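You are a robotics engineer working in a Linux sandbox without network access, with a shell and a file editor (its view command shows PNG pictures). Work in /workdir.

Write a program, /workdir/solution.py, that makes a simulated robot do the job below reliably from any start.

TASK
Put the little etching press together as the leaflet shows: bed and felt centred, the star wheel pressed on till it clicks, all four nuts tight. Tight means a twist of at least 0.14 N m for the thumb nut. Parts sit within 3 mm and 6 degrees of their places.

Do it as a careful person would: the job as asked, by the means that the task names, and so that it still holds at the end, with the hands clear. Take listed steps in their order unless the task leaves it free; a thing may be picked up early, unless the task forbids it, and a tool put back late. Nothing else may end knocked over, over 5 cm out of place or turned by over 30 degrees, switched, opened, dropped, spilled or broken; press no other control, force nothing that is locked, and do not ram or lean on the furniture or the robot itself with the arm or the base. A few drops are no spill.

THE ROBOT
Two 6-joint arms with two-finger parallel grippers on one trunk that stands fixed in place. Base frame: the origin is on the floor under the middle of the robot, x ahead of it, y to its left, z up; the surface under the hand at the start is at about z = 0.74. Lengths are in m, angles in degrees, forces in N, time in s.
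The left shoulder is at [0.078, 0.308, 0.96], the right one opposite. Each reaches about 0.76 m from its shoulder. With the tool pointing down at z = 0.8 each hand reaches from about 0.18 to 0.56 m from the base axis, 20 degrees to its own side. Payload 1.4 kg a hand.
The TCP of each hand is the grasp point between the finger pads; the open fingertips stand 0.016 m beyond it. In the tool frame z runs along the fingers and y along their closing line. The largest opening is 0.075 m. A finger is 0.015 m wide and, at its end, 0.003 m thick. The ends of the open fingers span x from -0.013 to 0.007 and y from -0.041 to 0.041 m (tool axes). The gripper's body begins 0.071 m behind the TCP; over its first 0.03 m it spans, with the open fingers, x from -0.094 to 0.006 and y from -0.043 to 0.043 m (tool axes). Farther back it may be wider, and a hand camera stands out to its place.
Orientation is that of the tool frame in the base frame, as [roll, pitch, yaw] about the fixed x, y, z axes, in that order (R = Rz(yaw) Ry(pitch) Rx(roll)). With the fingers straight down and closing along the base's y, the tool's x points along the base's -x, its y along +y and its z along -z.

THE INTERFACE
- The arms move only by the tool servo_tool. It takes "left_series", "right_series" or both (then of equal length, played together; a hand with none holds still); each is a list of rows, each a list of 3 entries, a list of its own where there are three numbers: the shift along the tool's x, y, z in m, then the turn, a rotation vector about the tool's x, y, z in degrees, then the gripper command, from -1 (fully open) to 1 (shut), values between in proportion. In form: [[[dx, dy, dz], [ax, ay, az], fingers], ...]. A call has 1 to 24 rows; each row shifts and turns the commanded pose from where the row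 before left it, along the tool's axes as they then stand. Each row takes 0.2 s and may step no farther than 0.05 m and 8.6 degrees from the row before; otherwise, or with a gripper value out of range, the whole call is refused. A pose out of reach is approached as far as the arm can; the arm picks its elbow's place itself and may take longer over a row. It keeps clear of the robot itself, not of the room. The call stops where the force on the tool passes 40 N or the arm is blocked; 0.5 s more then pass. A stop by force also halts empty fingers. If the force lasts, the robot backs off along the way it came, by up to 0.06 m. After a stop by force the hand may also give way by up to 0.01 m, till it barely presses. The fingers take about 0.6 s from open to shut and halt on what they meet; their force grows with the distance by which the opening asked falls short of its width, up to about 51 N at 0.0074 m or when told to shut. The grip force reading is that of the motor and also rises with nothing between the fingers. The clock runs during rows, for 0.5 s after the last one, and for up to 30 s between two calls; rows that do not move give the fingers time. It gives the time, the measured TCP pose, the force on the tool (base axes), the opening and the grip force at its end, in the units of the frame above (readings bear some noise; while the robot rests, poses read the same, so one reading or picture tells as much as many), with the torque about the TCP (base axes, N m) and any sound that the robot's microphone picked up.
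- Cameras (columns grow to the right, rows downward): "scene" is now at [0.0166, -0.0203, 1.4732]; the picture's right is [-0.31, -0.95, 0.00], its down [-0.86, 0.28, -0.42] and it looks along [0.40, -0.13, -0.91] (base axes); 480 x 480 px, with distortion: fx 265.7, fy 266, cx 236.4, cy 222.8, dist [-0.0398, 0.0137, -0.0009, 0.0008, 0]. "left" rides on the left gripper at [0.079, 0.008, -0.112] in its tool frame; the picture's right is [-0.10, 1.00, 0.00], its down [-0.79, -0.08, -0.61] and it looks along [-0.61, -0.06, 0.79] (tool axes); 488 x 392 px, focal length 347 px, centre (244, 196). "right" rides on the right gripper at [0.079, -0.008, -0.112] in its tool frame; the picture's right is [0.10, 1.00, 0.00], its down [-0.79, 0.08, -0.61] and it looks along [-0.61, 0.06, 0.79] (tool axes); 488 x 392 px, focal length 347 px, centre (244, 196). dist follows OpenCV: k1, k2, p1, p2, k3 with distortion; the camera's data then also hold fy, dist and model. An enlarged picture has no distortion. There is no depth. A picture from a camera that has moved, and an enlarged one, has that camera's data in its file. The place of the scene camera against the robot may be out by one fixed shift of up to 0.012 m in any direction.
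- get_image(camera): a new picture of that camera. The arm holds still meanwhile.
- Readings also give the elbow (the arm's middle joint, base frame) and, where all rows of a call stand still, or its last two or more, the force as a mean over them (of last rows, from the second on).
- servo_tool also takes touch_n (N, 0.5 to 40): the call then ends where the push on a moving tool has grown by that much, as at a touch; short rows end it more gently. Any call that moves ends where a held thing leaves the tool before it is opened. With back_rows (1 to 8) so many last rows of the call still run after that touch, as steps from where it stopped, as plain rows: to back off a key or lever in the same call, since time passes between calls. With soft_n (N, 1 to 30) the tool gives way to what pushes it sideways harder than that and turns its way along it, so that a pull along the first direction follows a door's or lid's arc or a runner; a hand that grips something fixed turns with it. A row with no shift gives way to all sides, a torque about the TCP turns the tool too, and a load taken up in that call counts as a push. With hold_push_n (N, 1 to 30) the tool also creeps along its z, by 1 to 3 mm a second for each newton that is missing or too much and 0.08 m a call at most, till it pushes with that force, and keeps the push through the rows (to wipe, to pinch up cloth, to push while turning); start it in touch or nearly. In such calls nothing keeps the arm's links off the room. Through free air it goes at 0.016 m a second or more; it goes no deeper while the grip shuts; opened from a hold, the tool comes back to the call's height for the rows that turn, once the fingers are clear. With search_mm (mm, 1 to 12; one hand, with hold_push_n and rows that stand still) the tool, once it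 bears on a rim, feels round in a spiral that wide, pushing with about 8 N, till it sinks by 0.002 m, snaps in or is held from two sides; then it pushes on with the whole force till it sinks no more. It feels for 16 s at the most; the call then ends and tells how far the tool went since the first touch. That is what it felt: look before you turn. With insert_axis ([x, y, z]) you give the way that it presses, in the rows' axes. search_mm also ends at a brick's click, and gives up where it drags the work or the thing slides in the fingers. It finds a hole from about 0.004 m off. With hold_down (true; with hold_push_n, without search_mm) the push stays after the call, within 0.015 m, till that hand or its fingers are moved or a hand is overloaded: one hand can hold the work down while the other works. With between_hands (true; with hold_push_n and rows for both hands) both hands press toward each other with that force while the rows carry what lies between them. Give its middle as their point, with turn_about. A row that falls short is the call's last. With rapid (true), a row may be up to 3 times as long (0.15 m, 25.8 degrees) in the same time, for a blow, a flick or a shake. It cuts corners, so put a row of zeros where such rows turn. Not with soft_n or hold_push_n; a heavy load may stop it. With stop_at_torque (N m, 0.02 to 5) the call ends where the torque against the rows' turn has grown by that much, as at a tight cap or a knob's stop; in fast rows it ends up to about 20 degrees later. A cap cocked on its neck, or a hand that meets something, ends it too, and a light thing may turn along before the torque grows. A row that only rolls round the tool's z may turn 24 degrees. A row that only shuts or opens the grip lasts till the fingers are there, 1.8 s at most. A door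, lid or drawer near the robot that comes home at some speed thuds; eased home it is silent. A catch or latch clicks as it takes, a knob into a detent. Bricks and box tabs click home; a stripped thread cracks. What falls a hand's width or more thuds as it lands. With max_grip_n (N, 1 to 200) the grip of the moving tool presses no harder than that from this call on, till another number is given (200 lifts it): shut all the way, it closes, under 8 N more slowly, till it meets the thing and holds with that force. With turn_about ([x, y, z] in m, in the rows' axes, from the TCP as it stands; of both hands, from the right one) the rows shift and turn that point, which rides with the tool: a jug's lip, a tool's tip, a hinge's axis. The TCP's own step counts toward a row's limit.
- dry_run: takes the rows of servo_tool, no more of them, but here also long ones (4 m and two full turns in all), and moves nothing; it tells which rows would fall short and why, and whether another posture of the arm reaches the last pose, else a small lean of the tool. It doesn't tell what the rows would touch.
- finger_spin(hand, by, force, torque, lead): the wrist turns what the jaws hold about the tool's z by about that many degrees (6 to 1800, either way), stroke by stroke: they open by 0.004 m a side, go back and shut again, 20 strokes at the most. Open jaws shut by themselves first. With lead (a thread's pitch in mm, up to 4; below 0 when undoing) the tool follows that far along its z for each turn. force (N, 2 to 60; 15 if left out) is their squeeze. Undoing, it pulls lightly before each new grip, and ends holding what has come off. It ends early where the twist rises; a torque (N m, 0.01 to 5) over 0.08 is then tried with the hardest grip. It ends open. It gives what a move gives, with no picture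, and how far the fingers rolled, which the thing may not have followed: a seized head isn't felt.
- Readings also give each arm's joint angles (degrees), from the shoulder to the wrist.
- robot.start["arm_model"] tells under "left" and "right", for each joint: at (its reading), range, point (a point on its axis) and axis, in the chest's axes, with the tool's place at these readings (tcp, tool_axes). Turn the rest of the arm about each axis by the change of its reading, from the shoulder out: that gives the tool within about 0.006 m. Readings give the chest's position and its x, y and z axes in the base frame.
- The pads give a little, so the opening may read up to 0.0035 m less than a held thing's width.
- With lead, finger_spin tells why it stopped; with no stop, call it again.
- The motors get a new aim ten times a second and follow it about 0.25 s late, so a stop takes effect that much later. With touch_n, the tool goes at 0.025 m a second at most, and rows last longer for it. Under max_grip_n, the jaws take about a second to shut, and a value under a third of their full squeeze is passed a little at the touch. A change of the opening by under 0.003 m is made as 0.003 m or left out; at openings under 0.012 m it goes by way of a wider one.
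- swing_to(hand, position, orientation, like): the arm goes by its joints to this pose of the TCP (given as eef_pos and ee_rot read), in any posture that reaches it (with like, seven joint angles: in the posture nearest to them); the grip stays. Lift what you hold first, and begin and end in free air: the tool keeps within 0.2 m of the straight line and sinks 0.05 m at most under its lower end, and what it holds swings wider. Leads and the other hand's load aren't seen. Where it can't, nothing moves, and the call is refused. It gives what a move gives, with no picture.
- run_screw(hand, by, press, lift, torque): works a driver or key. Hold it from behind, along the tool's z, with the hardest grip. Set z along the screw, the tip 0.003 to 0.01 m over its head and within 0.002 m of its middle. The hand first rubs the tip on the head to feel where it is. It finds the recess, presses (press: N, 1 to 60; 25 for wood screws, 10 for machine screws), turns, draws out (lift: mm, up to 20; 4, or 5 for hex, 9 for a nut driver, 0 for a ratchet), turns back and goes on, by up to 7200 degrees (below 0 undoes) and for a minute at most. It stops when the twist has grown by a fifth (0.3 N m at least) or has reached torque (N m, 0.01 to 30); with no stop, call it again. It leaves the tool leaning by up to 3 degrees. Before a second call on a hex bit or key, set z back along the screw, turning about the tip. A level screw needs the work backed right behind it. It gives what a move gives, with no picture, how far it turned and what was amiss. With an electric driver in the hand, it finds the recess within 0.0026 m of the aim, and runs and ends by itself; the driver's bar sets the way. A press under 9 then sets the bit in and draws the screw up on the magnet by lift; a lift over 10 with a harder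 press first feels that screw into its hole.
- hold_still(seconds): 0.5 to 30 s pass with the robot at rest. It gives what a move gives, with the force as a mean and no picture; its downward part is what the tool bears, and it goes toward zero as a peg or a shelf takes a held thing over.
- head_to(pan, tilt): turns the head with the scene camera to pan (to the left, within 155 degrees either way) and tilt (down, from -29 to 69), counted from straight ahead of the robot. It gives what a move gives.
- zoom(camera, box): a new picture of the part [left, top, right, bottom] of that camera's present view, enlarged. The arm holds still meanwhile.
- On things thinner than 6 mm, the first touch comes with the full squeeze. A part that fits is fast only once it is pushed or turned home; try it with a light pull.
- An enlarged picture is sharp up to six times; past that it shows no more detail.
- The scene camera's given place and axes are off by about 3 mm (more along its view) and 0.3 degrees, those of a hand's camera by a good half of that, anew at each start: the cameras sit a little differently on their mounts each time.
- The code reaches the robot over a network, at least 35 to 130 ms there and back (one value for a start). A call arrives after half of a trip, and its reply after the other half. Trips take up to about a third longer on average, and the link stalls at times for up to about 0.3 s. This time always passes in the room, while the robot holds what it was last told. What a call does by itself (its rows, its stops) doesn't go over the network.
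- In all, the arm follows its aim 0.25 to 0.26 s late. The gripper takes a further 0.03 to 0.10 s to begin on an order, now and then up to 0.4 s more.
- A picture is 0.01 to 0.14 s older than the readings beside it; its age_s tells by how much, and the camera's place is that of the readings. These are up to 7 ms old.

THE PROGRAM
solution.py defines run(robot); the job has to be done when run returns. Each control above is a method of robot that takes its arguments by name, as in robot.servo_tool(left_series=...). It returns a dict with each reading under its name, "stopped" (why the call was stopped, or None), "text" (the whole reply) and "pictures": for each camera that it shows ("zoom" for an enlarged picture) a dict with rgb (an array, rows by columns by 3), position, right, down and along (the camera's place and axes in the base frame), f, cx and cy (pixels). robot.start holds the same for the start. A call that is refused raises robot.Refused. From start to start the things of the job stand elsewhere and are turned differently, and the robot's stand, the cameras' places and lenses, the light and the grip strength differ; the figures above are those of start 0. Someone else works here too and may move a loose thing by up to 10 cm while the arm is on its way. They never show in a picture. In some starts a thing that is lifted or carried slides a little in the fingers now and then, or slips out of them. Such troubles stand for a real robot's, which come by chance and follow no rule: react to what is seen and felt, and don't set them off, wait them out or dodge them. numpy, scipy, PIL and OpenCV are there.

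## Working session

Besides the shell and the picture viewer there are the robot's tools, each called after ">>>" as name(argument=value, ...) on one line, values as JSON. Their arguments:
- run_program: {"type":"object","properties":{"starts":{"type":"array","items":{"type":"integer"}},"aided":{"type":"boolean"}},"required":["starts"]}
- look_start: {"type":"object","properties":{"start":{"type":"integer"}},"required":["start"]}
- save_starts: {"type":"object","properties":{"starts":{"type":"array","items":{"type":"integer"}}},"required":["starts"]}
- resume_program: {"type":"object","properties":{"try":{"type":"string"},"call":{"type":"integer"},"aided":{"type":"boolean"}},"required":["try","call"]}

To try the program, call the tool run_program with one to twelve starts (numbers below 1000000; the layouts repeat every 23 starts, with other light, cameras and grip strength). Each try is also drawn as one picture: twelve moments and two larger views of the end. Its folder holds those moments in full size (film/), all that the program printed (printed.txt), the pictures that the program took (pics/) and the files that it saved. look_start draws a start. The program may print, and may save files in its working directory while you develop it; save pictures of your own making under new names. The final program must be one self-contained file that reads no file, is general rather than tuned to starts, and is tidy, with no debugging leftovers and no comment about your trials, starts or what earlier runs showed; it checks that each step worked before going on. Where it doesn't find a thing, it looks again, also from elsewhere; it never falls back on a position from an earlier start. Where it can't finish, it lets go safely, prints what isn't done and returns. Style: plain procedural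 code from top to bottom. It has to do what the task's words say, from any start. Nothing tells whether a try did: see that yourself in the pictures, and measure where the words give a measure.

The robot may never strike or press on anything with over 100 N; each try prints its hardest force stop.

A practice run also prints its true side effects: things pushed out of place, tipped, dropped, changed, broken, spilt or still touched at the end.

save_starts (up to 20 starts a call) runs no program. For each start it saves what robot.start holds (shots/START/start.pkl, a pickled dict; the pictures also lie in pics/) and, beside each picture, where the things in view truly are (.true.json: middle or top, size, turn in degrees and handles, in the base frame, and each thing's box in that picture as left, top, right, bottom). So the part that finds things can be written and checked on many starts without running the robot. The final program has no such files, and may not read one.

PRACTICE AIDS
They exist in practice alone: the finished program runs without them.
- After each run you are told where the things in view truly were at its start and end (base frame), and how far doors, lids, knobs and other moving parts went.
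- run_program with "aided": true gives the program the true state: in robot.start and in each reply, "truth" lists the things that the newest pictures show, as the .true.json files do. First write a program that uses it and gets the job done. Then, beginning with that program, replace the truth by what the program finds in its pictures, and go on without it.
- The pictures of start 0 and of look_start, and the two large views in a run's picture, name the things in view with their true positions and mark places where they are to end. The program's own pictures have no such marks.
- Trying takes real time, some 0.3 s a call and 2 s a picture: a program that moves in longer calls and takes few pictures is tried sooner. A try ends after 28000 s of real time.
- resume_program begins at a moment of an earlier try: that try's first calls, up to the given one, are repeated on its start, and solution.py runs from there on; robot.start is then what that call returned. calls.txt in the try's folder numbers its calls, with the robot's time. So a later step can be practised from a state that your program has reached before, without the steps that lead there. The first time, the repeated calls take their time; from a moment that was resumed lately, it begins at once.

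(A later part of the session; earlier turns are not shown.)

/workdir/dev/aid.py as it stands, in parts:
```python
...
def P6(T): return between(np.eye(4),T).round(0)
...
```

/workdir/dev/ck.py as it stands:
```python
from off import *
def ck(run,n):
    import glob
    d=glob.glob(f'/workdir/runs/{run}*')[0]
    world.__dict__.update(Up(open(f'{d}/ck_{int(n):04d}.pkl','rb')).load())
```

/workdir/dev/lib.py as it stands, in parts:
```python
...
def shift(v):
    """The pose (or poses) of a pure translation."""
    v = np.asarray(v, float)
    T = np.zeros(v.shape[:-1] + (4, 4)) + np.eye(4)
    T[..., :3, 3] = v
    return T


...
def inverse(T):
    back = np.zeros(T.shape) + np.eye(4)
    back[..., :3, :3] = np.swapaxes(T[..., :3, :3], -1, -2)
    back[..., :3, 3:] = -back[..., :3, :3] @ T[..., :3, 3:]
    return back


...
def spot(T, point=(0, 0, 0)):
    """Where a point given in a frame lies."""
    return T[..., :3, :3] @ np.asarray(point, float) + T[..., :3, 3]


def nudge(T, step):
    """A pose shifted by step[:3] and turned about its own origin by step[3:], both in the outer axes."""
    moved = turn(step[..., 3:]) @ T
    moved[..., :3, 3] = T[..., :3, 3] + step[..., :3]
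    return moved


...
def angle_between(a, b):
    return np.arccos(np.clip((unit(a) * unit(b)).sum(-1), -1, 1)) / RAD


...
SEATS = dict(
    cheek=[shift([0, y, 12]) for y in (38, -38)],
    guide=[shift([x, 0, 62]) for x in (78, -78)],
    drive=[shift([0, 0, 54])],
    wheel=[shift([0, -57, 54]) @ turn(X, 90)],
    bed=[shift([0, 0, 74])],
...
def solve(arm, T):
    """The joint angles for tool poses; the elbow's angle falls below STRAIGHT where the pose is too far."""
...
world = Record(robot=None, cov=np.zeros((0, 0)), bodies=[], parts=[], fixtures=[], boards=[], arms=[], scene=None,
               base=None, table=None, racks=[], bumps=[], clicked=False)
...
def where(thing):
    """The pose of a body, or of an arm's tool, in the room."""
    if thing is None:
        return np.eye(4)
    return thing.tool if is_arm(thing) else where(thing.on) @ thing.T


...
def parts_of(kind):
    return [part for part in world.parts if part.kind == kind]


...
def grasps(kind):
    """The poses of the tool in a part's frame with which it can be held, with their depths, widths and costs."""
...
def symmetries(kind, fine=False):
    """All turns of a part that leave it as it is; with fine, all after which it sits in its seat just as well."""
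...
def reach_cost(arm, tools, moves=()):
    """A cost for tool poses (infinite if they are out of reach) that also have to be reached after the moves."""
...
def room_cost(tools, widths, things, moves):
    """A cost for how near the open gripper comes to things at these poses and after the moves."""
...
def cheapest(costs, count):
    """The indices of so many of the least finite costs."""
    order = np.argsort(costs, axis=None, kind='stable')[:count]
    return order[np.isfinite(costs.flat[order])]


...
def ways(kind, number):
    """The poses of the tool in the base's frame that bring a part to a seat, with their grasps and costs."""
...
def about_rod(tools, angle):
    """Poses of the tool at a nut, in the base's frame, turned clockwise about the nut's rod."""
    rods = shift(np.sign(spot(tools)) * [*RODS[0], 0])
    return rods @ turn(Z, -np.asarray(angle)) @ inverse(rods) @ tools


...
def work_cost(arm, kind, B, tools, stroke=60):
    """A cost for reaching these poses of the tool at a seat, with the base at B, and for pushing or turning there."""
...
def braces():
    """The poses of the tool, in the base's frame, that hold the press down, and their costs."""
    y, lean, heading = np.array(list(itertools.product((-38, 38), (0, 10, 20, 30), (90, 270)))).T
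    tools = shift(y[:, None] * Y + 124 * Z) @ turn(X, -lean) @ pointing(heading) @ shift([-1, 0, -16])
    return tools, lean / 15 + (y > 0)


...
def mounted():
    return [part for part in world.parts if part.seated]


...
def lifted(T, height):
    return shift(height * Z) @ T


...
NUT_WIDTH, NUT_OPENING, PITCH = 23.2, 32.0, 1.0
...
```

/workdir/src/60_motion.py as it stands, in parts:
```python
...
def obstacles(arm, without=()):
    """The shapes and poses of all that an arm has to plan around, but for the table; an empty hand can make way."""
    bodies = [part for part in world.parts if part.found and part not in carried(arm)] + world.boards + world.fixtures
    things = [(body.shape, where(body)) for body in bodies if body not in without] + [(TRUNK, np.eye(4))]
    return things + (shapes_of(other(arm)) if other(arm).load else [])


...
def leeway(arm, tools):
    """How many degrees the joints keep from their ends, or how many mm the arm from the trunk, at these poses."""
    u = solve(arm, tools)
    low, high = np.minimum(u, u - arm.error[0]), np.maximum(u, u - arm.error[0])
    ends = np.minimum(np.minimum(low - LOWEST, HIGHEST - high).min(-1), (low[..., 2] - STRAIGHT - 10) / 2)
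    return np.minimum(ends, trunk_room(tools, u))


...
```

```bash
cd /workdir; for s in 0 2 4 15; do echo == $s; grep -n -E "grip wheel|lower|line_up|press |hold_down|push_in|heard|TROUBLE|release" runs/034_start$s/printed.txt | awk '/grip wheel/{f=1} f{print} /release.*wheel/{exit}' | cut -c1-210 | head -42; done
```

```text
== 0
505:[315 t612] grip wheel right True cost 6.5 open 20.5 hold [ -5.   5.  31.  54. 131. -20.] lean 40 
539:[327 t635] line_up miss [ 0.6 17.   0.4 -0.2  0.   0.1] 
553:[330 t637] lower False drop 0.0 miss [ 2.1 11.7  0.3  0.2  0.   0.8] 
586:[345 t676] line_up miss [-0.2 16.3  0.6 -0.   0.   0. ] 
602:[349 t689] push_in stopped in row 10 (right hand): it sank and bears again, or  (8,) F [-0.88 -8.04 -0.06] T [0.15 0.   0.08] miss [-0.5  1.  -0.2  2.9  0.  -0.3] 
615:[352 t690] lower True drop 0.0 miss [ 0.4  0.3 -1.2 -1.7  0.   0.2] cpu3
616:[353 t693] press 6 None F [ -2.75 -10.47   3.04] T [-0.25  0.01  0.06] moved [ 0.  -0.  -0.3  0.6 -0.1 -0.2] lead [ 0.4  0.   0.3 -0.4 -2.6  0.3] [0.5 0.2 1.2 0.1 0.1 0.1]
617:[354 t694] press 10 None F [ -4.16 -11.7    3.17] T [-0.37 -0.02  0.07] moved [ 0.1  0.  -0.5  0.8 -0.1 -0.2] lead [ 0.6 -0.   0.2 -0.9 -4.3  0.6] [1.  0.7 1.5 0.1 0.1 0.2]
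618:[355 t695] press 14 None F [ -3.24 -15.12   2.5 ] T [-0.44  0.04  0.13] moved [ 0.2 -0.1 -0.4  0.4 -0.2  0.1] lead [ 0.8  0.1 -0.1 -1.1 -6.   0.6] [ 1.3  1.4  1.9  0.2 -0.   0.2]
619:[356 t696] press 18 None F [ -3.63 -19.89   3.02] T [-0.39  0.    0.23] moved [ 0.4  0.1 -0.5  0.2 -0.4 -0.1] lead [ 1.  -0.1  0.1 -1.1 -7.4  0.8] [ 1.3  2.7  2.   0.4 -0.3  0.5]
639:[369 t720] hold_down True F [ 0.2   0.79 21.4 ] 
640:[370 t721] press 6 None F [-2.14 -7.82  1.07] T [-0.21  0.02  0.06] moved [ 0.1 -0.1 -0.1  0.2 -0.1  0. ] lead [ 0.3  0.1  0.1  0.1 -2.7  0.1] [-0.1  0.7  0.7  0.1  0.1  0.1]
641:[371 t722] press 10 None F [ -1.71 -13.31   1.52] T [-0.34 -0.02  0.07] moved [ 0.3 -0.1 -0.   0.  -0.2  0.2] lead [ 0.5  0.   0.   0.2 -4.3  0. ] [-0.2  2.   1.1  0.2  0.   0.2]
642:[372 t724] press 14 None F [ -1.85 -19.42   1.34] T [-0.26 -0.03  0.08] moved [ 0.5 -0.1 -0.1  0.1 -0.3  0.2] lead [ 0.8 -0.   0.1  0.2 -5.9 -0. ] [-0.4  3.2  1.4  0.3  0.   0.4]
643:[373 t725] press 18 None F [ -3.86 -21.86   1.34] T [-0.2  -0.02  0.03] moved [ 0.6  0.  -0.4  0.6 -0.3  0. ] lead [ 1.1 -0.1  0.4 -0.3 -7.6  0.1] [-0.4  3.9  1.7  0.3  0.1  0.7]
644:[374 t726]   TEXT servo_tool heard: snap
645:[374 t726] press 22 None F [ -1.57 -26.04   1.39] T [-0.43  0.02 -0.07] moved [ 0.9 -0.1 -0.4  0.4 -0.4  0.2] lead [ 1.3  0.1  0.  -0.5 -9.1  0.1] [-0.4  5.4  2.4  0.4  0.   0.8]
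671:[385 t746] release 0 [('wheel', array([ 0. ,  1.2,  0.1, -0.3,  0. ,  0.1]))] 
== 2
375:[252 t476] grip wheel right True cost 8.0 open 20.6 hold [ -5.   5.  29.  50. 122. -24.] lean 50 
409:[264 t497] line_up miss [ 0.4 15.1 -0.3  0.1  0.  -0.1] 
423:[268 t501] lower True drop 0.0 miss [-0.7  1.5 -0.5  0.1  0.  -0. ] 
424:[269 t504] press 6 None F [-1.63 -3.97 -3.35] T [-0.14 -0.1   0.02] moved [ 0.1  0.1 -0.6  1.   0.1 -0.2] lead [ 0.6 -0.1  0.7  0.7 -3.5  0.3] [-0.8  0.1  1.1 -0.2  0.4  0.2]
425:[270 t505] press 10 None F [-2.44 -7.48 -3.25] T [-0.17 -0.15  0.05] moved [ 0.3  0.1 -0.8  1.   0.1 -0.3] lead [ 0.9  0.1  0.3  1.  -5.9  0.6] [-1.2  2.   1.8 -0.1  0.1  0.5]
426:[271 t506] press 14 None F [  8.06 -11.98  -2.48] T [-0.11 -0.01  0.09] moved [ 0.5  0.1 -0.5  0.7 -0.1 -0.2] lead [ 1.4  0.2 -0.1  1.7 -8.1  0.9] [-2.2  3.5  1.8  0.1  0.2  0.6]
427:[272 t508] press 18 None F [ 11.08 -16.71  -2.5 ] T [-0.17 -0.01  0.08] moved [ 0.7  0.1 -0.3  0.4 -0.4 -0.1] lead [  1.8   0.2   0.1   2.4 -10.    1.1] [-3.4  5.4  1.7  0.4  0.2  0.8]
447:[284 t528] hold_down True F [-0.44  0.21 20.53] 
448:[285 t530] press 6 None F [-1.49 -2.96 -0.87] T [ 0.02  0.   -0.04] moved [ 0.2 -0.   0.   0.5 -0.1  0.1] lead [ 0.5  0.1  0.1  1.3 -3.3  0. ] [-2.2  1.2  0.7 -0.   0.6  0.1]
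449:[286 t531] press 10 None F [ 1.12 -8.   -0.26] T [0.06 0.04 0.08] moved [ 0.4 -0.   0.1  0.6 -0.3  0.2] lead [ 0.9  0.1  0.1  2.  -5.2 -0.2] [-3.8  3.2  1.   0.1  0.8  0.3]
450:[287 t532] press 14 None F [  5.71 -11.99  -0.8 ] T [0.11 0.08 0.04] moved [ 0.6  0.  -0.1  0.6 -0.5  0.1] lead [ 1.4  0.1  0.4  2.6 -7.  -0.2] [-4.6  4.9  1.4  0.3  0.8  0.6]
451:[288 t533] press 18 None F [  6.37 -16.04   0.25] T [ 0.02  0.04 -0.11] moved [ 0.8  0.3 -0.4  0.9 -0.6  0. ] lead [ 1.8 -0.1  0.6  2.9 -8.7 -0.1] [-5.7  6.7  1.   0.4  1.   0.8]
452:[289 t534] press 22 None F [ 11.55 -20.44   0.9 ] T [-0.01 -0.03 -0.11] moved [ 1.   0.3 -0.2  0.6 -0.8  0. ] lead [  2.2   0.2   0.2   3.6 -10.3  -0.1] [-6.4  8.4  0.6  0.6  0.8  1. ]
453:[290 t536]   TEXT servo_tool heard: snap
454:[290 t536] press 26 None F [  9.74 -25.65   0.37] T [ 0.05  0.01 -0.21] moved [ 1.2  0.5 -0.4  0.8 -1.1 -0. ] lead [  2.7   0.1   0.6   3.9 -11.4   0.1] [-7.7 10.4  0.9  0.9  1.1  1.3]
480:[301 t554] release 0 [('wheel', array([-0.4, -0.5, -1.7, -0. ,  0. , -0.2]))] 
== 4
486:[345 t647] grip wheel right True cost 19.4 open 20.1 hold [ -9.  -9.  34. -47. 113.  27.] lean 60 
519:[356 t667] line_up miss [-0.5 18.  -0.1  0.3  0.  -0. ] 
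532:[360 t672] lower False drop 0.0 miss [ 1.2 11.5  5.7  0.   0.  -0.6] 
566:[372 t698] line_up miss [ 0.1 17.6  0.2 -0.   0.  -0.3] 
580:[377 t721] push_in None (8,) F [-8.96  2.36 -0.69] T [ 0.09  0.05 -0.04] miss [ 1.   6.6 11.   7.1  0.  -1.3] 
594:[382 t741] push_in None (8,) F [-9.99  1.37 -2.47] T [ 0.07  0.01 -0.11] miss [ 4.   7.4  4.1 -0.4  0.   1.4] 
607:[386 t744] lower False drop 0.0 miss [ 2.5  9.   8.4  1.8  0.  -0.6] cpu3
635:[395 t758] line_up miss [ 1.8 15.6 -0.  -0.1  0.   0.1] 
650:[400 t780] push_in stopped in row 10 (right hand): it sank and bears again, or  (8,) F [-8.55  3.9   0.27] T [ 0.03  0.05 -0.07] miss [-2.7 -0.9  4.8  8.6  0.  -3.7] 
663:[403 t782] lower True drop 0.0 miss [ 0.1  3.1  2.8  1.3  0.  -0.5] 
664:[404 t784] press 6 None F [-6.4   5.15  2.55] T [ 0.05  0.23 -0.05] moved [-0.2  0.2 -0.4  0.1  0.6 -0.1] lead [-0.3 -0.2  0.3 -1.2  4.1  0.3] [ 3.4 -0.6  1.1 -0.2 -0.6 -0.2]
665:[405 t785] press 10 None F [-12.14   5.44   2.84] T [ 0.08  0.33 -0.03] moved [-0.4  0.1 -0.2 -0.3  0.8 -0.1] lead [-0.8  0.  -0.3 -1.6  6.6  0.5] [ 5.  -1.   1.1  0.  -0.8 -0.4]
666:[406 t787] press 14 None F [-14.1    7.37   4.27] T [0.14 0.38 0.11] moved [-0.9 -0.2  0.2 -0.9  1.6  0. ] lead [-0.9  0.3 -0.5 -1.4  8.3  0.6] [10.1 -2.7  4.1  0.3 -1.8 -0.9]
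667:[407 t788] press 18 None F [-18.33  10.16   2.39] T [0.06 0.2  0.09] moved [-1.1 -0.5  0.7 -1.6  1.6 -0.1] lead [-1.5  0.2 -0.8 -0.9 10.2  0.9] [11.9 -3.8  4.5  0.7 -2.  -1.1]
679:[410 t790] hold_down False F [ 0.7 -0.2 -0.3] 
680:[411 t793] press 6 None F [-5.45  4.95  1.15] T [0.07 0.28 0.02] moved [-0.2 -0.   0.  -0.5  0.6 -0.2] lead [-0.4 -0.  -0.1 -0.6  4.2  0.5] [ 3.5 -0.   1.4  0.1 -0.7 -0.1]
681:[412 t794] press 10 None F [-11.15   3.21  -0.54] T [0.06 0.19 0.04] moved [-0.4  0.1 -0.2 -0.4  0.7 -0.1] lead [-0.8 -0.1  0.1 -1.1  6.8  0.7] [ 5.1 -0.3  1.7  0.2 -0.8 -0.4]
682:[413 t796] press 14 None F [-15.01   6.91   0.27] T [0.06 0.23 0.02] moved [-0.6  0.  -0.1 -0.6  0.9 -0.1] lead [-1.2 -0.  -0.3 -1.3  9.3  0.9] [ 7.  -1.2  2.   0.2 -1.1 -0.5]
683:[414 t797] press 18 None F [-21.13   6.5   -0.08] T [0.12 0.19 0.1 ] moved [-0.8 -0.  -0.  -0.8  1.  -0. ] lead [-1.6 -0.  -0.3 -1.5 11.7  1.1] [ 8.4 -2.   2.3  0.4 -1.2 -0.8]
684:[415 t798] press 22 None F [-15.12   9.08  -2.62] T [0.15 0.39 0.14] moved [-1.9 -0.   0.1 -2.1  1.8 -0.1] lead [-1.1 -0.1 -0.3 -0.4 13.3  1.4] [18.7 -4.4  3.9  1.1 -2.4 -1.9]
685:[416 t799] press 26 None F [-13.39   4.72  -3.45] T [0.22 0.35 0.43] moved [-3.5  0.1  0.1 -2.   5.6 -0.6] lead [-0.9 -0.2 -0.3 -0.1 11.1  2.1] [ 36.8 -17.1  10.9  -0.8  -5.8  -3.3]
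697:[419 t802] hold_down False F [ 0.6  0.4 -0.9] 
698:[420 t805] press 6 None F [-2.18  3.51 -1.29] T [0.07 0.01 0.14] moved [-0.4  0.1  0.4 -1.8  1.8 -0.3] lead [-0.1 -0.2 -0.5  0.3  2.9  0.8] [ 7.8 -0.9  1.4  0.2 -2.1 -0.3]
699:[421 t806] press 10 None F [-5.44  7.83 -1.57] T [ 0.08 -0.09  0.22] moved [-0.9  0.1  0.9 -2.6  1.8 -0.7] lead [-0.5 -0.  -0.6  1.4  4.3  1.6] [10.9 -2.7  0.3  0.4 -2.2 -0.4]
700:[422 t807] press 14 None F [-9.04 10.08 -1.51] T [ 0.08 -0.06  0.37] moved [-1.2 -0.   1.2 -2.6  1.9 -1. ] lead [-1.   0.  -0.5  2.4  5.8  2.8] [12.5 -5.2  0.   0.1 -2.2 -0.4]
701:[423 t808] press 18 None F [-12.29  10.93  -0.92] T [0.12 0.03 0.54] moved [-1.6 -0.2  1.1 -2.4  1.5 -1. ] lead [-1.3  0.  -0.2  3.1  7.7  4.1] [14.3 -6.8  0.5  0.3 -1.8 -0.8]
702:[424 t810] press 22 None F [-16.01  11.76  -1.68] T [ 0.12 -0.07  0.55] moved [-2.  -0.2  0.9 -2.2  0.9 -0.4] lead [-1.7 -0.1 -0.1  3.5 10.2  4.8] [16.2 -8.5  0.8  0.8 -1.5 -1.8]
703:[425 t811]   TEXT servo_tool heard: snap
704:[425 t811] press 26 None F [-11.45  10.01  -3.2 ] T [0.21 0.19 0.92] moved [-3.5 -0.4  0.9 -1.2  3.5 -0.4] lead [-1.1 -0.  -0.5  2.8 10.   5.5] [ 28.2 -22.5   6.7  -1.2  -3.4  -3.3]
734:[437 t840] TROUBLE the wheel does not sit right ['advance', 'advance', 'g', 'release']
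823:[538 t1139] TROUBLE a wheel is not to be found ['f', 'mount', 'advance', 'advance']
878:[594 t1272] TROUBLE no way to take the wheel ['advance', 'advance', 'fetch', 'get_at']
973:[699 t1588] TROUBLE a wheel is not to be found ['f', 'mount', 'advance', 'advance']
1069:[804 t1902] TROUBLE a wheel is not to be found ['f', 'mount', 'advance', 'advance']
1161:[909 t2220] TROUBLE a wheel is not to be found ['f', 'mount', 'advance', 'advance']
== 15
447:[292 t566] grip wheel right True cost 18.2 open 20.2 hold [ -8.   8.  31.  47. 113. -27.] lean 60 
453:[299 t583] TROUBLE the right arm was held up: fell short ['advance', 'advance', 'insert', 'travel']
468:[320 t626] grip wheel right True cost 16.9 open 20.4 hold [ -6.   6.  30.  47. 113. -27.] lean 60 
474:[326 t642] TROUBLE the right arm was held up: fell short ['advance', 'advance', 'insert', 'travel']
489:[347 t686] grip wheel right True cost 16.3 open 20.4 hold [ -6.   6.  30.  47. 113. -27.] lean 60 
495:[354 t703] TROUBLE the right arm was held up: fell short ['advance', 'advance', 'insert', 'travel']
510:[375 t746] grip wheel right True cost 16.1 open 20.4 hold [ -6.   6.  30.  47. 113. -27.] lean 60 
516:[382 t764] TROUBLE the right arm was held up: fell short ['advance', 'advance', 'insert', 'travel']
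531:[403 t809] grip wheel right True cost 15.8 open 20.4 hold [ -6.   6.  30.  47. 113. -27.] lean 60 
537:[409 t824] TROUBLE the right arm was held up: fell short ['advance', 'advance', 'insert', 'travel']
552:[429 t867] grip wheel right True cost 15.6 open 20.4 hold [ -6.   6.  30.  47. 113. -27.] lean 60 
558:[436 t884] TROUBLE the right arm was held up: fell short ['advance', 'advance', 'insert', 'travel']
```

```bash
cd /workdir/dev; ls ../runs/034_start4/ck_* | tr '\n' ' '; cat > br.py <<'E'
from ck import *
ck('034_start4',sys.argv[1])
w=parts_of('wheel')[0];B=where(world.base);print(P6(B),[p.kind for p in mounted()])
R,L=world.arms[1],world.arms[0]
hold=nudge(np.eye(4),np.array([-9,-9,34,-47,113,27.]))
seats=SEATS['wheel'][0]@symmetries('wheel',True)
c=work_cost(R,'wheel',B,seats@hold);print(c.round(1))
lean=angle_between((B@seats@hold)[:,:3,2],-Z);i=np.argmin(np.abs(lean-60)+np.minimum(c,50)/100);print(lean.round())
for i in np.flatnonzero(lean<66):
    T=B@seats[i]@hold;R.read=solve(R,T)-R.error[0];R.tool=T;R.load=w;w.on=R;w.T=inverse(hold);R.opening=20;print(i,solve(R,T).round(),leeway(R,T),'inbase',spot(inverse(B)@T).round(),(inverse(B)@T)[:3,0].round(2),(inverse(B)@T)[:3,2].round(2))
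    tools=B@braces()[0]
    print(' reach',reach_cost(L,tools,[40*Z]).round());print(' room',room_cost(lifted(tools,8),np.full(len(tools),15),obstacles(L),[20*Z,45*Z]).round())
E
python3 br.py 333
```

```text
../runs/034_start4/ck_0036.pkl ../runs/034_start4/ck_0098.pkl ../runs/034_start4/ck_0136.pkl ../runs/034_start4/ck_0157.pkl ../runs/034_start4/ck_0176.pkl ../runs/034_start4/ck_0213.pkl ../runs/034_start4/ck_0243.pkl ../runs/034_start4/ck_0272.pkl ../runs/034_start4/ck_0310.pkl ../runs/034_start4/ck_0336.pkl ../runs/034_start4/ck_0437.pkl ../runs/034_start4/ck_0538.pkl ../runs/034_start4/ck_0594.pkl ../runs/034_start4/ck_0699.pkl ../runs/034_start4/ck_0804.pkl ../runs/034_start4/ck_0909.pkl Traceback (most recent call last):
  File "/workdir/dev/br.py", line 2, in <module>
    ck('034_start4',sys.argv[1])
    ~~^^^^^^^^^^^^^^^^^^^^^^^^^^
  File "/workdir/dev/ck.py", line 5, in ck
    world.__dict__.update(Up(open(f'{d}/ck_{int(n):04d}.pkl','rb')).load())
                             ~~~~^^^^^^^^^^^^^^^^^^^^^^^^^^^^^^^^^
FileNotFoundError: [Errno 2] No such file or directory: '/workdir/runs/034_start4/ck_0333.pkl'
```

```bash
cd /workdir/dev; python3 br.py 336
```

```text
[ 408.   70.  744.   -0.    0. -104.] ['cheek', 'cheek', 'guide', 'guide', 'drive']
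[ inf  inf  inf  inf  inf  inf  inf  inf  inf  inf  inf  inf  inf  inf  inf 11.3  inf  inf  inf  inf  inf  inf  inf  inf]
[128. 138. 146. 150. 146. 138. 127. 115. 103.  90.  77.  64.  52.  41.  33.  30.  33.  42.  52.  65.  77.  90. 103. 116.]
11 [ 70.  45. 136. -62.  25. -93.] -55.54022894890872 inbase [ 11. -91.  60.] [0.44 0.86 0.25] [-0.75  0.5  -0.43]
 reach [ 0. inf inf inf inf inf inf inf inf inf inf inf inf inf inf inf]
 room [ 0.  0.  0.  0.  0.  1. inf  2.  0.  0.  0.  0.  1.  2.  1.  2.]
12 [ 70.  38. 129. -34.  26. -95.] -37.969263900850706 inbase [  9. -91.  63.] [0.36 0.86 0.36] [-0.61  0.5  -0.61]
 reach [ 0. inf inf inf inf inf inf inf inf inf inf inf inf inf inf inf]
 room [ 0.  0.  0.  0.  0.  1. inf  2.  0.  0.  0.  0.  1.  2.  1.  2.]
13 [ 71.  37. 118.  -7.  27. -95.] -9.16429077296553 inbase [  6. -91.  65.] [0.25 0.86 0.44] [-0.43  0.5  -0.75]
 reach [ 0. inf inf inf inf inf inf inf inf inf inf inf inf inf inf inf]
 room [ 0.  0.  0.  0.  0.  1. inf  2.  0.  0.  0.  0.  1.  2.  1.  2.]
14 [ 71.  41. 102.  19.  29. -96.] 0.025663870790964438 inbase [  3. -91.  66.] [0.13 0.86 0.49] [-0.22  0.5  -0.83]
 reach [ 0. inf inf inf inf inf inf inf inf inf inf inf inf inf inf inf]
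 room [inf inf  0. inf  0. inf inf inf  0. inf  0.  0.  1.  2.  1.  2.]
15 [ 71.  50.  84.  44.  30. -96.] 9.854985017937679 inbase [  0. -91.  67.] [-0.    0.86  0.5 ] [ 0.    0.5  -0.86]
 reach [ 0. inf inf inf inf inf inf inf inf inf inf inf inf inf inf inf]
 room [inf inf  0. inf  0. inf inf inf  0. inf  0.  0.  1.  2.  1.  2.]
16 [ 72.  63.  59.  70.  31. -95.] 15.548728119982584 inbase [ -3. -91.  66.] [-0.13  0.86  0.49] [ 0.23  0.5  -0.83]
 reach [ 0. inf inf inf inf inf inf inf inf inf inf inf inf inf inf inf]
 room [inf inf  0. inf  0. inf inf inf  0. inf  0.  0.  1.  2.  1.  2.]
17 [ 72.  88.   6. 114.  32. -94.] -27.81915477992338 inbase [ -6. -91.  65.] [-0.25  0.86  0.44] [ 0.43  0.5  -0.75]
 reach [ 0. inf inf inf inf inf inf inf inf inf inf inf inf inf inf inf]
 room [ 0.  0.  0.  0.  0.  1. inf  2.  0.  0.  0.  0.  1.  2.  1.  2.]
18 [ 72.  91. -30. 162.  33. -93.] -75.60896752479997 inbase [ -9. -91.  63.] [-0.36  0.86  0.36] [ 0.61  0.5  -0.61]
 reach [ 0. inf inf inf inf inf inf inf inf inf inf inf inf inf inf inf]
 room [ 0.  0.  0.  0.  0.  1. inf  2.  0.  0.  0.  0.  1.  2.  1.  2.]
19 [  72.   95.  -61. -155.   34.  -92.] -76.10850033286512 inbase [-11. -91.  60.] [-0.44  0.86  0.25] [ 0.75  0.5  -0.43]
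 reach [ 0. inf inf inf inf inf inf inf inf inf inf inf inf inf inf inf]
 room [ 0.  0.  0.  0.  0.  1. inf  2.  0.  0.  0.  0.  1.  2.  1.  2.]
```

```bash
cd /workdir; for s in 0; do echo == $s; awk '/release.*bridge/{n++} n>=2{print}' runs/034_start$s/printed.txt | grep -E "grip nut|lower|stroke|TROUBLE|release|measure|screw|TEXT|STOP" | grep -v "torque against" | sed -E 's/ +/ /g; s/\[ /[/g' | cut -c1-150 | head -110; done
```

```text
== 0
```

```bash
cd /workdir; grep -c "grip nut" runs/034_start*/printed.txt; awk '/grip nut/{n++} n>=1{print}' runs/034_start0/printed.txt | grep -E "grip nut|lower|stroke|TROUBLE|release|screw|TEXT|STOP" | grep -v "torque against" | sed -E 's/ +/ /g; s/\[ /[/g' | cut -c1-140 | head -90
```

```text
runs/034_start0/printed.txt:9
runs/034_start15/printed.txt:1
runs/034_start2/printed.txt:7
runs/034_start4/printed.txt:1
runs/034_start5/printed.txt:150
runs/034_start6/printed.txt:1
runs/034_start8/printed.txt:1
runs/034_start9/printed.txt:1
[42 t122] grip nut right True cost 6.7 open 22.7 hold [-1. 0. 16. 23. 178. -0.] lean 0 
[49 t139] STOP servo_tool stopped in row 8 (right hand): touch
[120 t274] lower True drop 0.0 miss [-0.3 -0.4 -2.2 0.1 0. -0.2] 
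[124 t278] release 0 [('cheek', array([-0.5, -0.3, -0. , -0.1, 0.1, -0.7]))] 
[154 t329] lower True drop 0.0 miss [0.3 0.1 -1.7 -0.3 -0.2 -0.1] 
[158 t334] release 1 [('cheek', array([-1.1, 0.9, -1.4, 0. , 0.3, -0.9]))] 
[190 t400] lower True drop 0.0 miss [-0.5 0.1 0.8 -0.3 0. -0.5] 
[194 t403] release 0 [('guide', array([-0.4, -0.2, -0.4, 0.6, 0. , 0.2]))] 
[219 t452] STOP servo_tool stopped in row 11 (left hand): touch
[221 t452] lower False drop 0.0 miss [-1.1 -1.3 -8.8 -2.9 0. -0.3] 
[237 t485] STOP servo_tool stopped in row 12 (left hand): touch
[239 t485] lower False drop 0.0 miss [0.1 -1.1 -8.5 -1.7 0. 0.2] 
[251 t505] STOP servo_tool stopped in row 11 (left hand): touch
[253 t505] lower False drop 0.0 miss [0.2 -2.9 -9.4 -2. 0. 0.1] 
[265 t520] lower True drop 0.0 miss [-0. 0. -0.5 -1.6 0. -0.2] 
[269 t524] release 1 [('guide', array([-0.6, -0.3, -0.5, 0.5, 0. , 0.1]))] 
[298 t580] lower True drop 38.0 miss [-0.2 -0.6 -35.7 -0.1 0. -0.5] 
[303 t586] release 0 [('drive', array([-0.5, 1. , 1. , 1.1, 0. , -0.1]))] 
[328 t637] STOP servo_tool stopped in row 9 (right hand): touch
[330 t637] lower False drop 0.0 miss [2.1 11.7 0.3 0.2 0. 0.8] 
[346 t678] STOP servo_tool stopped in row 7 (right hand): touch
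[349 t689] STOP servo_tool stopped in row 10 (right hand): it sank and bears again, or is held from two sides
[349 t689] TEXT servo_tool the right tool went since the first touch: [0.0022, 0.0109, 0.0021]
[352 t690] lower True drop 0.0 miss [0.4 0.3 -1.2 -1.7 0. 0.2] cpu3
[374 t726] TEXT servo_tool heard: snap
[385 t746] release 0 [('wheel', array([0. , 1.2, 0.1, -0.3, 0. , 0.1]))] 
[413 t796] lower True drop 0.0 miss [0.7 0. -2.1 -1.7 0.7 0.1] 
[417 t802] release 0 [('wheel', array([-0. , 1.1, -0. , -0.3, 0. , 0.1]))] 
[446 t855] lower True drop 4.0 miss [-1.7 1.4 -6.2 -0. 1. -0.1] 
[462 t872] release 0 [('wheel', array([-0.1, 1.2, -0. , -0.3, 0. , 0.1]))] 
[488 t920] lower True drop 6.0 miss [-0.6 -0.8 -3.3 0.1 0. -1. ] 
[493 t925] release 0 [('wheel', array([-0.1, 1.2, -0. , -0.3, 0. , 0.2]))] 
[519 t970] STOP servo_tool stopped in row 8 (right hand): touch
[521 t970] lower False drop 3.0 miss [0.7 0.8 -17. -0.3 -0.3 0.2] 
[537 t998] lower True drop 3.0 miss [-0.7 0.1 -1.9 -0.4 1. 0.4] 
[541 t1002] release 0 [('block', array([-0.6, -0.2, 0. , -0.1, 1.7, 0.1]))] 
[572 t1062] lower True drop 0.0 miss [-1.9 0.4 0.7 0.1 0.6 -0. ] 
[576 t1065] release 1 [('block', array([-0.6, -0.2, 0. , -0.1, 1.6, 0.1]))] 
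[604 t1110] lower True drop 0.0 miss [0. -0.3 -0.3 0. 0.5 -0.2] 
[608 t1113] release 0 [('block', array([-0.6, -0.2, 0. , -0.1, 1.6, 0.1]))] 
[631 t1155] STOP servo_tool stopped in row 10 (left hand): touch
[633 t1155] lower False drop 0.0 miss [-0.5 0.6 -17.8 0.3 1. -0. ] 
[649 t1185] lower True drop 0.0 miss [-0.7 -1. -1.8 0.7 0.3 -1.1] 
[657 t1204] release 1 [('block', array([-0.6, -0.2, -0. , -0.1, 1.6, 0.1]))] 
[669 t1227] grip nut right True cost 5.3 open 22.4 hold [-3. 1. 16. 22. 169. -2.] lean 11 
[685 t1250] lower True drop 9.0 miss [1.1 0.4 -9.4 0.4 4.8 0. ] 
[690 t1257] release 0 [('nut', array([-0.7, 0.2, -6.9, -0.3, 0.1, 0. ]))] 
[702 t1284] grip nut left True cost 8.1 open 22.4 hold [2. 6. 14. 126. 96. -34.] lean 11 
[717 t1303] lower True drop 9.0 miss [-1.1 -1.3 -9.6 -0.2 -3. 0. ] 
[722 t1310] release 1 [('nut', array([-0.8, 0.1, -6.9, -0.3, 0.1, 0. ]))] 
[723 t1314] TEXT servo_tool left hand out of reach, approached as far as the arm can: row 1 (row 1: the arm can't take that pose from this p
[726 t1323] grip nut left False cost 6.2 open 34.4 hold [-1. -3. 16. -105. 136. 9.] lean 9 
[738 t1346] grip nut left True cost 6.2 open 22.7 hold [-1. 3. 16. 105. 136. -9.] lean 9 
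[739 t1348] STOP servo_tool stopped in row 7 (left hand): the held thing left the tool
[741 t1354] TROUBLE the nut slipped out of the left hand ['insert', 'travel', 'servo', 'lose_load']
[771 t1383] grip nut left True cost 6.2 open 22.7 hold [2. 2. 16. 162. 67. -14.] lean 9 
[787 t1404] lower True drop 9.0 miss [0.3 0.1 -8.6 0.1 -0.2 0. ] 
[792 t1413] release 2 [('nut', array([-0.8, 0.2, -6.9, -0.3, 0.1, 0. ]))] 
[802 t1434] grip nut left True cost 8.6 open 22.7 hold [-1. -5. 15. -99. 129. 18.] lean 21 
[820 t1456] lower True drop 9.0 miss [-1.1 -0.5 -11.4 0.3 0.6 0. ] 
[823 t1464] TEXT servo_tool left hand out of reach, approached as far as the arm can: row 4 (row 4: joint 4 at its end (1 is at the shoulder
[829 t1480] TROUBLE the nut does not sit right ['advance', 'advance', 'g', 'release']
[840 t1500] grip nut right True cost 3.0 open 22.6 hold [1. -2. 10. 143. -110. 0.] lean 0 
[841 t1502] STOP servo_tool stopped in row 7 (right hand): the held thing left the tool
[841 t1502] TROUBLE the nut slipped out of the right hand ['slide', 'slide', 'servo', 'lose_load']
[858 t1530] grip nut right True cost 3.0 open 22.7 hold [-2. -1. 10. 23. -178. 0.] lean 1 
[859 t1533] STOP servo_tool stopped in row 7 (right hand): the held thing left the tool
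[859 t1533] TROUBLE the nut slipped out of the right hand ['slide', 'slide', 'servo', 'lose_load']
[864 t1538] screw 0 3.2
[864 t1538] TROUBLE no way to turn a nut ['f', 'screw', 'screw', 'stroke_for']
[864 t1538] screw 0 3.2
[864 t1538] TROUBLE no way to turn a nut ['f', 'screw', 'screw', 'stroke_for']
[864 t1538] screw 0 3.2
[864 t1538] TROUBLE no way to turn a nut ['f', 'screw', 'screw', 'stroke_for']
[864 t1538] screw 0 3.2
[864 t1538] TROUBLE no way to turn a nut ['f', 'screw', 'screw', 'stroke_for']
[864 t1538] screw 0 3.2
[864 t1538] TROUBLE no way to turn a nut ['f', 'screw', 'screw', 'stroke_for']
[864 t1538] screw 0 3.2
[864 t1538] TROUBLE no way to turn a nut ['f', 'screw', 'screw', 'stroke_for']
[864 t1538] screw 1 3.2
[874 t1564] STOP servo_tool stopped in row 9 (right hand): the torque grew by the amount asked
[874 t1564] stroke 1 30 0.12 STOP 37.5 [-0.09 0. -0.04] [-4.7 -1.3 0. ] open 22.9 [-0.9 0.3 -2.5 0.2 0.1 -1.5] h 7.41
[878 t1570] stroke 1 30 0.16 - 60.0 [0.08 -0.14 0.07] [3.1 0.8 4.4] open 22.6 [-2. 0.7 -1.1 -0.1 0.7 0.7] h 7.69
[882 t1578] stroke 1 30 0.16 - 60.0 [0.06 -0.12 0.07] [2.7 0.9 5.3] open 22.6 [1.2 -0.7 0.9 0. 0.2 2. ] h 7.72
[885 t1585] stroke 1 30 0.16 - 60.0 [-0.01 -0.08 0.07] [3.3 1. 6.7] open 22.7 [0.2 -0.7 0.5 0.1 -0.1 1.8] h 7.53
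[889 t1594] stroke 1 30 0.16 - 60.0 [0.15 0.01 0.07] [4. 2.6 0.3] open 22.7 [-0.4 -0.3 -1.2 -0.1 0.5 1.8] h 7.40
[893 t1603] stroke 1 30 0.16 - 60.0 [0.02 -0.03 0.02] [4.5 1.6 7. ] open 22.7 [-0.1 0.4 0.6 -0.1 0.1 1.6] h 7.23
[897 t1612] stroke 1 30 0.16 - 60.0 [0.2 -0.06 0.06] [0.3 -0.6 -3.4] open 22.8 [0.3 -0.3 0.2 -0.1 0.3 2. ] h 7.07
[901 t1620] stroke 1 30 0.16 - 60.0 [0.15 -0.05 0.06] [1. -0.6 2.4] open 22.9 [-0.3 -0.1 0.2 -0. 0.1 1.8] h 6.90
```

```bash
cd /workdir; awk '/^\[901 /{n++} n>=1{print}' runs/034_start0/printed.txt | grep -E "grip nut|lower|stroke|TROUBLE|release|screw|TEXT|centre|END|Not done" | sed -E 's/ +/ /g; s/\[ /[/g; s/\[(-?[0-9.]+ ){2}(-?[0-9.]+) ?\] \[[^]]*\] open/\2 open/' | awk '!/stroke/ || /STOP/ || / 200 / || (k++%5==0)' | cut -c1-125 | uniq -f2 | head -80; sed -n '/^\[820 t1456\] lower/,/^\[829 t1480\] TROUBLE/p' runs/034_start0/printed.txt | grep -E "nut|TEXT|slide" | sed -E 's/ +/ /g' | cut -c1-260
```

```text
[901 t1620] stroke 1 30 0.16 - 60.0 0.06 open 22.9 [-0.3 -0.1 0.2 -0. 0.1 1.8] h 6.90
[919 t1657] stroke 1 30 0.16 - 60.0 0.08 open 22.9 [-0.7 -0.4 0.1 0.2 -0.1 1.9] h 6.20
[937 t1696] stroke 1 30 0.16 - 60.0 0.08 open 22.6 [0.8 -0.1 0.9 0.3 -0.5 1.4] h 5.43
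[956 t1736] stroke 1 30 0.16 - 60.0 0.05 open 22.8 [-1. -0.4 -1.7 0.1 0.4 1.5] h 4.63
[975 t1774] stroke 1 30 0.16 - 60.0 0.05 open 23.0 [0.2 -0.4 0.9 0.1 0.1 1.5] h 4.00
[987 t1797] stroke 1 30 0.16 STOP 60.0 -0.04 open 22.9 [0.2 -0.2 -0.2 -0.1 0.1 2.1] h 3.40
[991 t1810] stroke 1 200 0.2 - 40.0 0.05 open 22.8 [-0.5 -1. -0.9 -0.1 0.3 -0.3] h 3.26
[994 t1814] checkpoint screw
[994 t1814] screw 2 3.2
[996 t1822] TROUBLE no way to turn a nut ['f', 'screw', 'screw', 'stroke_for']
[996 t1822] screw 2 3.2
[996 t1822] screw 3 3.2
[1009 t1859] stroke 3 30 0.12 STOP 30.0 -0.09 open 23.0 [-0.3 -0.8 -0.6 0.5 0.1 -1. ] h 7.81
[1012 t1867] stroke 3 30 0.16 - 90.0 0.08 open 22.9 [-0.2 0.4 0.4 -0.1 0.2 1.4] h 7.63
[1029 t1912] stroke 3 30 0.16 - 90.0 0.03 open 22.7 [0.3 0.5 0.4 0.2 0.3 1.9] h 6.67
[1049 t1964] stroke 3 30 0.16 - 90.0 0.06 open 22.8 [0.2 1.4 -0.7 0.6 -0.2 1.6] h 5.55
[1059 t1990] stroke 3 30 0.16 STOP 67.5 -0.05 open 23.1 [-2.3 1.9 -1.9 0.7 0.6 3.5] h 4.99
[1070 t2018] stroke 3 30 0.2 - 90.0 0.05 open 23.0 [0.2 1.5 -0.8 0.2 0.3 1.6] h 4.27
[1087 t2060] checkpoint screw
[1095 t2083] centre [[-5.3, 1.3, 0.0], [-6.4, 1.8, 0.0]]
[1142 t2158] centre [[1.4, -1.4, 0.0], [-0.4, -0.6, 0.0]]
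[1168 t2215] centre [[2.0, -1.0, 0.0], [-0.1, 0.1, 0.0]]
[1203 t2282] centre [[0.1, -0.2, 0.0], [-1.8, -0.0, 0.0]]
[1203 t2282] screw 0 -inf
[1203 t2282] TROUBLE no way to turn a nut ['f', 'screw', 'screw', 'stroke_for']
[1203 t2282] screw 0 -inf
[1203 t2282] TROUBLE no way to turn a nut ['f', 'screw', 'screw', 'stroke_for']
[1203 t2282] screw 1 -inf
[1215 t2320] stroke 1 200 0.2 - 42.0 0.07 open 22.7 [-0.2 0.7 0.3 -0.1 -0. 0.5] h 3.68
[1219 t2330] stroke 1 200 0.2 - 40.0 0.08 open 22.3 [-3.9 4. -3.9 1.2 1.5 -0.7] h 2.99
[1224 t2345] screw 1 -inf
[1236 t2374] stroke 1 200 0.2 - 40.0 0.08 open 22.7 [0.2 2.1 1.6 0.3 -0.1 -0.5] h 2.30
[1240 t2383] stroke 1 200 0.2 - 40.0 0.13 open 22.6 [-1.9 2.6 -1.4 0.3 0.5 -0.3] h 2.31
[1244 t2393] stroke 1 200 0.2 - 40.0 0.09 open 22.2 [-0.9 2.5 0.4 0.1 0.1 -0.5] h 2.43
[1248 t2402] stroke 1 200 0.2 - 38.0 0.35 open 22.6 [-2.2 3.2 -5.1 -0.3 1. -1. ] h 2.03
[1253 t2417] screw 1 -inf
[1265 t2445] stroke 1 200 0.2 - 40.0 0.2 open 22.3 [3.6 -2.2 2.8 -1. -0.7 -0.3] h 2.00
[1266 t2446] TROUBLE a stroke on a nut went astray ['f', 'screw', 'screw', 'turn_nut']
[1270 t2460] screw 1 -inf
[1281 t2486] stroke 1 200 0.2 - 38.0 0.58 open 22.6 [0.3 2.4 -1.3 0.7 0.5 0.1] h 2.63
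[1284 t2490] checkpoint screw
[1284 t2490] screw 2 -inf
[1305 t2532] stroke 2 30 0.12 - 60.0 0.06 open 22.6 [-1.4 0.3 -1.2 0.1 0.3 1.6] h 8.03
[1323 t2570] stroke 2 30 0.12 - 60.0 0.04 open 23.0 [-1.3 0.3 -1.5 -0.1 0.3 1.6] h 7.42
[1341 t2608] stroke 2 30 0.12 STOP 52.5 -0.06 open 22.9 [0.1 -0.2 -1.2 0.3 0.1 0.7] h 6.47
[1345 t2616] stroke 2 30 0.16 - 60.0 0.05 open 22.6 [-0.6 -0.3 -1.2 0.2 0.8 0.5] h 6.36
[1362 t2652] stroke 2 30 0.16 - 60.0 0.07 open 23.0 [-1. 0.4 -0.7 0.2 0. 2. ] h 5.66
[1381 t2690] stroke 2 30 0.16 - 60.0 0.02 open 22.8 [0.2 -0.6 -0.9 -0.1 -0.1 1.7] h 4.88
[1399 t2727] stroke 2 30 0.16 - 60.0 0.05 open 22.7 [0.1 0.5 -0.1 -0.2 0.1 1.7] h 4.19
[1417 t2764] stroke 2 30 0.16 - 60.0 0.22 open 23.0 [-0.5 -0.3 -0.7 0.1 0.1 2.8] h 3.45
[1424 t2778] stroke 2 200 0.2 STOP 0.0 0.11 open 22.6 [0.1 -1.6 0.1 -0.4 0.3 -0.1] h 3.19
[1427 t2781] checkpoint screw
[1427 t2781] screw 3 -inf
[1440 t2802] stroke 3 30 0.12 STOP 22.5 -0.19 open 22.7 [-0.5 0.2 0.2 0.3 0.1 3.6] h 2.78
[1444 t2809] stroke 3 200 0.2 STOP 10.0 0.05 open 22.8 [0.8 -0.5 0.3 0.1 -0.2 0.5] h 2.77
[1447 t2813] checkpoint screw
[1447 t2813] screw 0 -inf
[1449 t2822] TROUBLE no way to turn a nut ['f', 'screw', 'screw', 'stroke_for']
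[1449 t2822] screw 0 -inf
[1449 t2822] screw 1 -inf
[1460 t2858] stroke 1 200 0.2 - 40.0 0.14 open 22.4 [0.6 0.2 0.2 -0.2 -0.3 -0.7] h 3.05
[1464 t2863] stroke 1 200 0.2 STOP 2.0 -0.24 open 22.8 [-1.3 0.5 -1.2 0.2 0.7 0.5] h 2.67
[1467 t2866] checkpoint screw
[1467 t2866] screw 2 -inf
[1481 t2902] stroke 2 200 0.2 - 40.0 0.42 open 22.8 [1.8 -0.7 -1.3 0.7 -0.4 0.9] h 3.25
[1484 t2907] checkpoint screw
[1484 t2907] screw 3 -inf
[1494 t2921] stroke 3 200 0.2 STOP 0.0 -0.07 open 22.3 [1.8 0.3 -1.6 -0.3 0. -0.6] h 2.89
[1497 t2924] checkpoint screw
[1505 t2947] centre [[0.1, -0.1, 0.0], [-1.8, 0.2, 0.0]]
Not done: a nut is not tight
[1505 t2947] END [('cheek', [-0.6, -0.7, -0.7]), ('cheek', [-0.7, 0.6, -0.2]), ('bed', [-0.1, 0.1, 0.1]), ('bridge', [-0.4, 0
[823 t1464] TEXT servo_tool left hand out of reach, approached as far as the arm can: row 4 (row 4: joint 4 at its end (1 is at the shoulder); short by 0.017 m and 0.0 degrees)
[823 t1464] slide left miss [ 6.2 -13.7 -9.1 0.8 2. 1.7] F [ 0.8 -2.7 -0.7]
[824 t1464] see left nut True 0.76 n186 s5.2 [ -1.1 -16.4 -3.5 0.9 0.6 -2.3] 
[825 t1464] see scene nut False 0.33 n69 s1.4 [-10.7 3.6 20.4 0.3 0.3 -0.4] 
[825 t1464] measure True nut miss [-2. 12.2 0.8 -0.7 -0.6 0. ] in hand 
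[827 t1469] see left nut True 0.83 n163 s4.3 [-4.6 13. -0.3 -0.5 -0.9 5.7] 
[827 t1469] measure True nut miss [-1.1 2.9 5.4 -0.1 0.2 0. ] in hand 
[829 t1480] TROUBLE the nut does not sit right ['advance', 'advance', 'g', 'release']
```

```bash
cd /workdir/dev; cat > st.py <<'E'
from ck import *
ck(sys.argv[1],sys.argv[2])
B=where(world.base);print(P6(B))
for nut in parts_of('nut'):
  if nut.seated:
    way=ways('nut',nut.number);print(nut.number,spot(where(nut)).round(),len(way.tools))
    for arm,angle in itertools.product(world.arms,(30,45,60,90,120)):
        costs=work_cost(arm,'nut',B,way.tools,angle)+grasps('nut').costs[way.index]
        best=(np.inf,);n=0
        for k,i in enumerate(cheapest(costs,200)):
            tools=B@shift(spot(nut.T)-spot(SEATS['nut'][nut.number]))@about_rod(way.tools[i],np.arange(0,angle+1,15))
            room=room_cost(tools,np.full(len(tools),NUT_WIDTH+2),obstacles(arm,[nut]),[12*Z]).max();n+=room<np.inf
            best=min(best,(round(costs[i]+room,1),k,round(room,1),round(angle_between(tools[0,:3,2],-Z))))
        print('  ',arm.name,angle,np.isfinite(costs).sum(),n,[float(b) for b in best])
E
time python3 st.py 034_start0 1203
```

```text
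[363. -87. 744.  -0.   0.   9.]
2 [329. -52. 902.] 3294
   left 30 772 168 [0.5, 2.0, 0.2, 10.0]
   left 45 592 164 [0.5, 2.0, 0.2, 10.0]
   left 60 506 162 [0.9, 22.0, 0.0, 10.0]
   left 90 398 140 [1.0, 24.0, 0.0, 10.0]
   left 120 280 146 [1.6, 28.0, 0.0, 10.0]
   right 30 1212 160 [0.1, 18.0, 0.0, 0.0]
   right 45 1006 160 [0.1, 18.0, 0.0, 0.0]
   right 60 838 146 [0.1, 18.0, 0.0, 0.0]
   right 90 634 152 [0.3, 0.0, 0.2, 0.0]
   right 120 488 152 [0.3, 0.0, 0.2, 0.0]
3 [ 342. -129.  898.] 3294
   left 30 282 132 [4.3, 74.0, 0.2, 30.0]
   left 45 242 124 [5.1, 52.0, 1.0, 30.0]
   left 60 202 122 [5.1, 42.0, 1.0, 30.0]
   left 90 120 64 [5.3, 24.0, 1.0, 30.0]
   left 120 56 28 [10.3, 24.0, 2.2, 40.0]
   right 30 1450 136 [0.9, 128.0, 0.2, 0.0]
   right 45 1262 134 [1.7, 106.0, 1.0, 0.0]
   right 60 1072 118 [1.7, 90.0, 1.0, 0.0]
   right 90 802 114 [1.2, 162.0, 0.0, 0.0]
   right 120 612 120 [1.2, 124.0, 0.0, 0.0]
1 [ 397. -119.  897.] 3294
   left 30 172 120 [5.1, 40.0, 1.0, 30.0]
   left 45 146 96 [5.3, 36.0, 1.0, 30.0]
   left 60 120 76 [5.5, 28.0, 1.0, 30.0]
   left 90 64 36 [8.0, 20.0, 2.2, 40.0]
   left 120 16 8 [12.2, 10.0, 2.2, 40.0]
   right 30 1218 98 [0.9, 94.0, 0.2, 0.0]
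   right 45 1030 88 [1.0, 86.0, 0.2, 0.0]
   right 60 868 92 [1.3, 134.0, 0.2, 0.0]
   right 90 660 100 [1.7, 140.0, 0.2, 0.0]
   right 120 500 112 [1.7, 116.0, 0.2, 10.0]
0 [386. -44. 901.] 3294
   left 30 526 160 [1.9, 28.0, 0.2, 20.0]
   left 45 462 146 [1.9, 26.0, 0.2, 20.0]
   left 60 406 130 [2.1, 24.0, 0.2, 20.0]
   left 90 294 134 [2.2, 26.0, 0.0, 20.0]
   left 120 174 120 [2.4, 20.0, 0.0, 20.0]
   right 30 1112 134 [0.5, 2.0, 0.2, 10.0]
   right 45 910 124 [0.9, 42.0, 0.0, 10.0]
   right 60 792 130 [0.9, 36.0, 0.0, 10.0]
   right 90 626 138 [0.9, 28.0, 0.0, 10.0]
   right 120 472 140 [0.9, 20.0, 0.0, 10.0]
real	1m41.498s
user	1m35.145s
sys	0m0.246s
```

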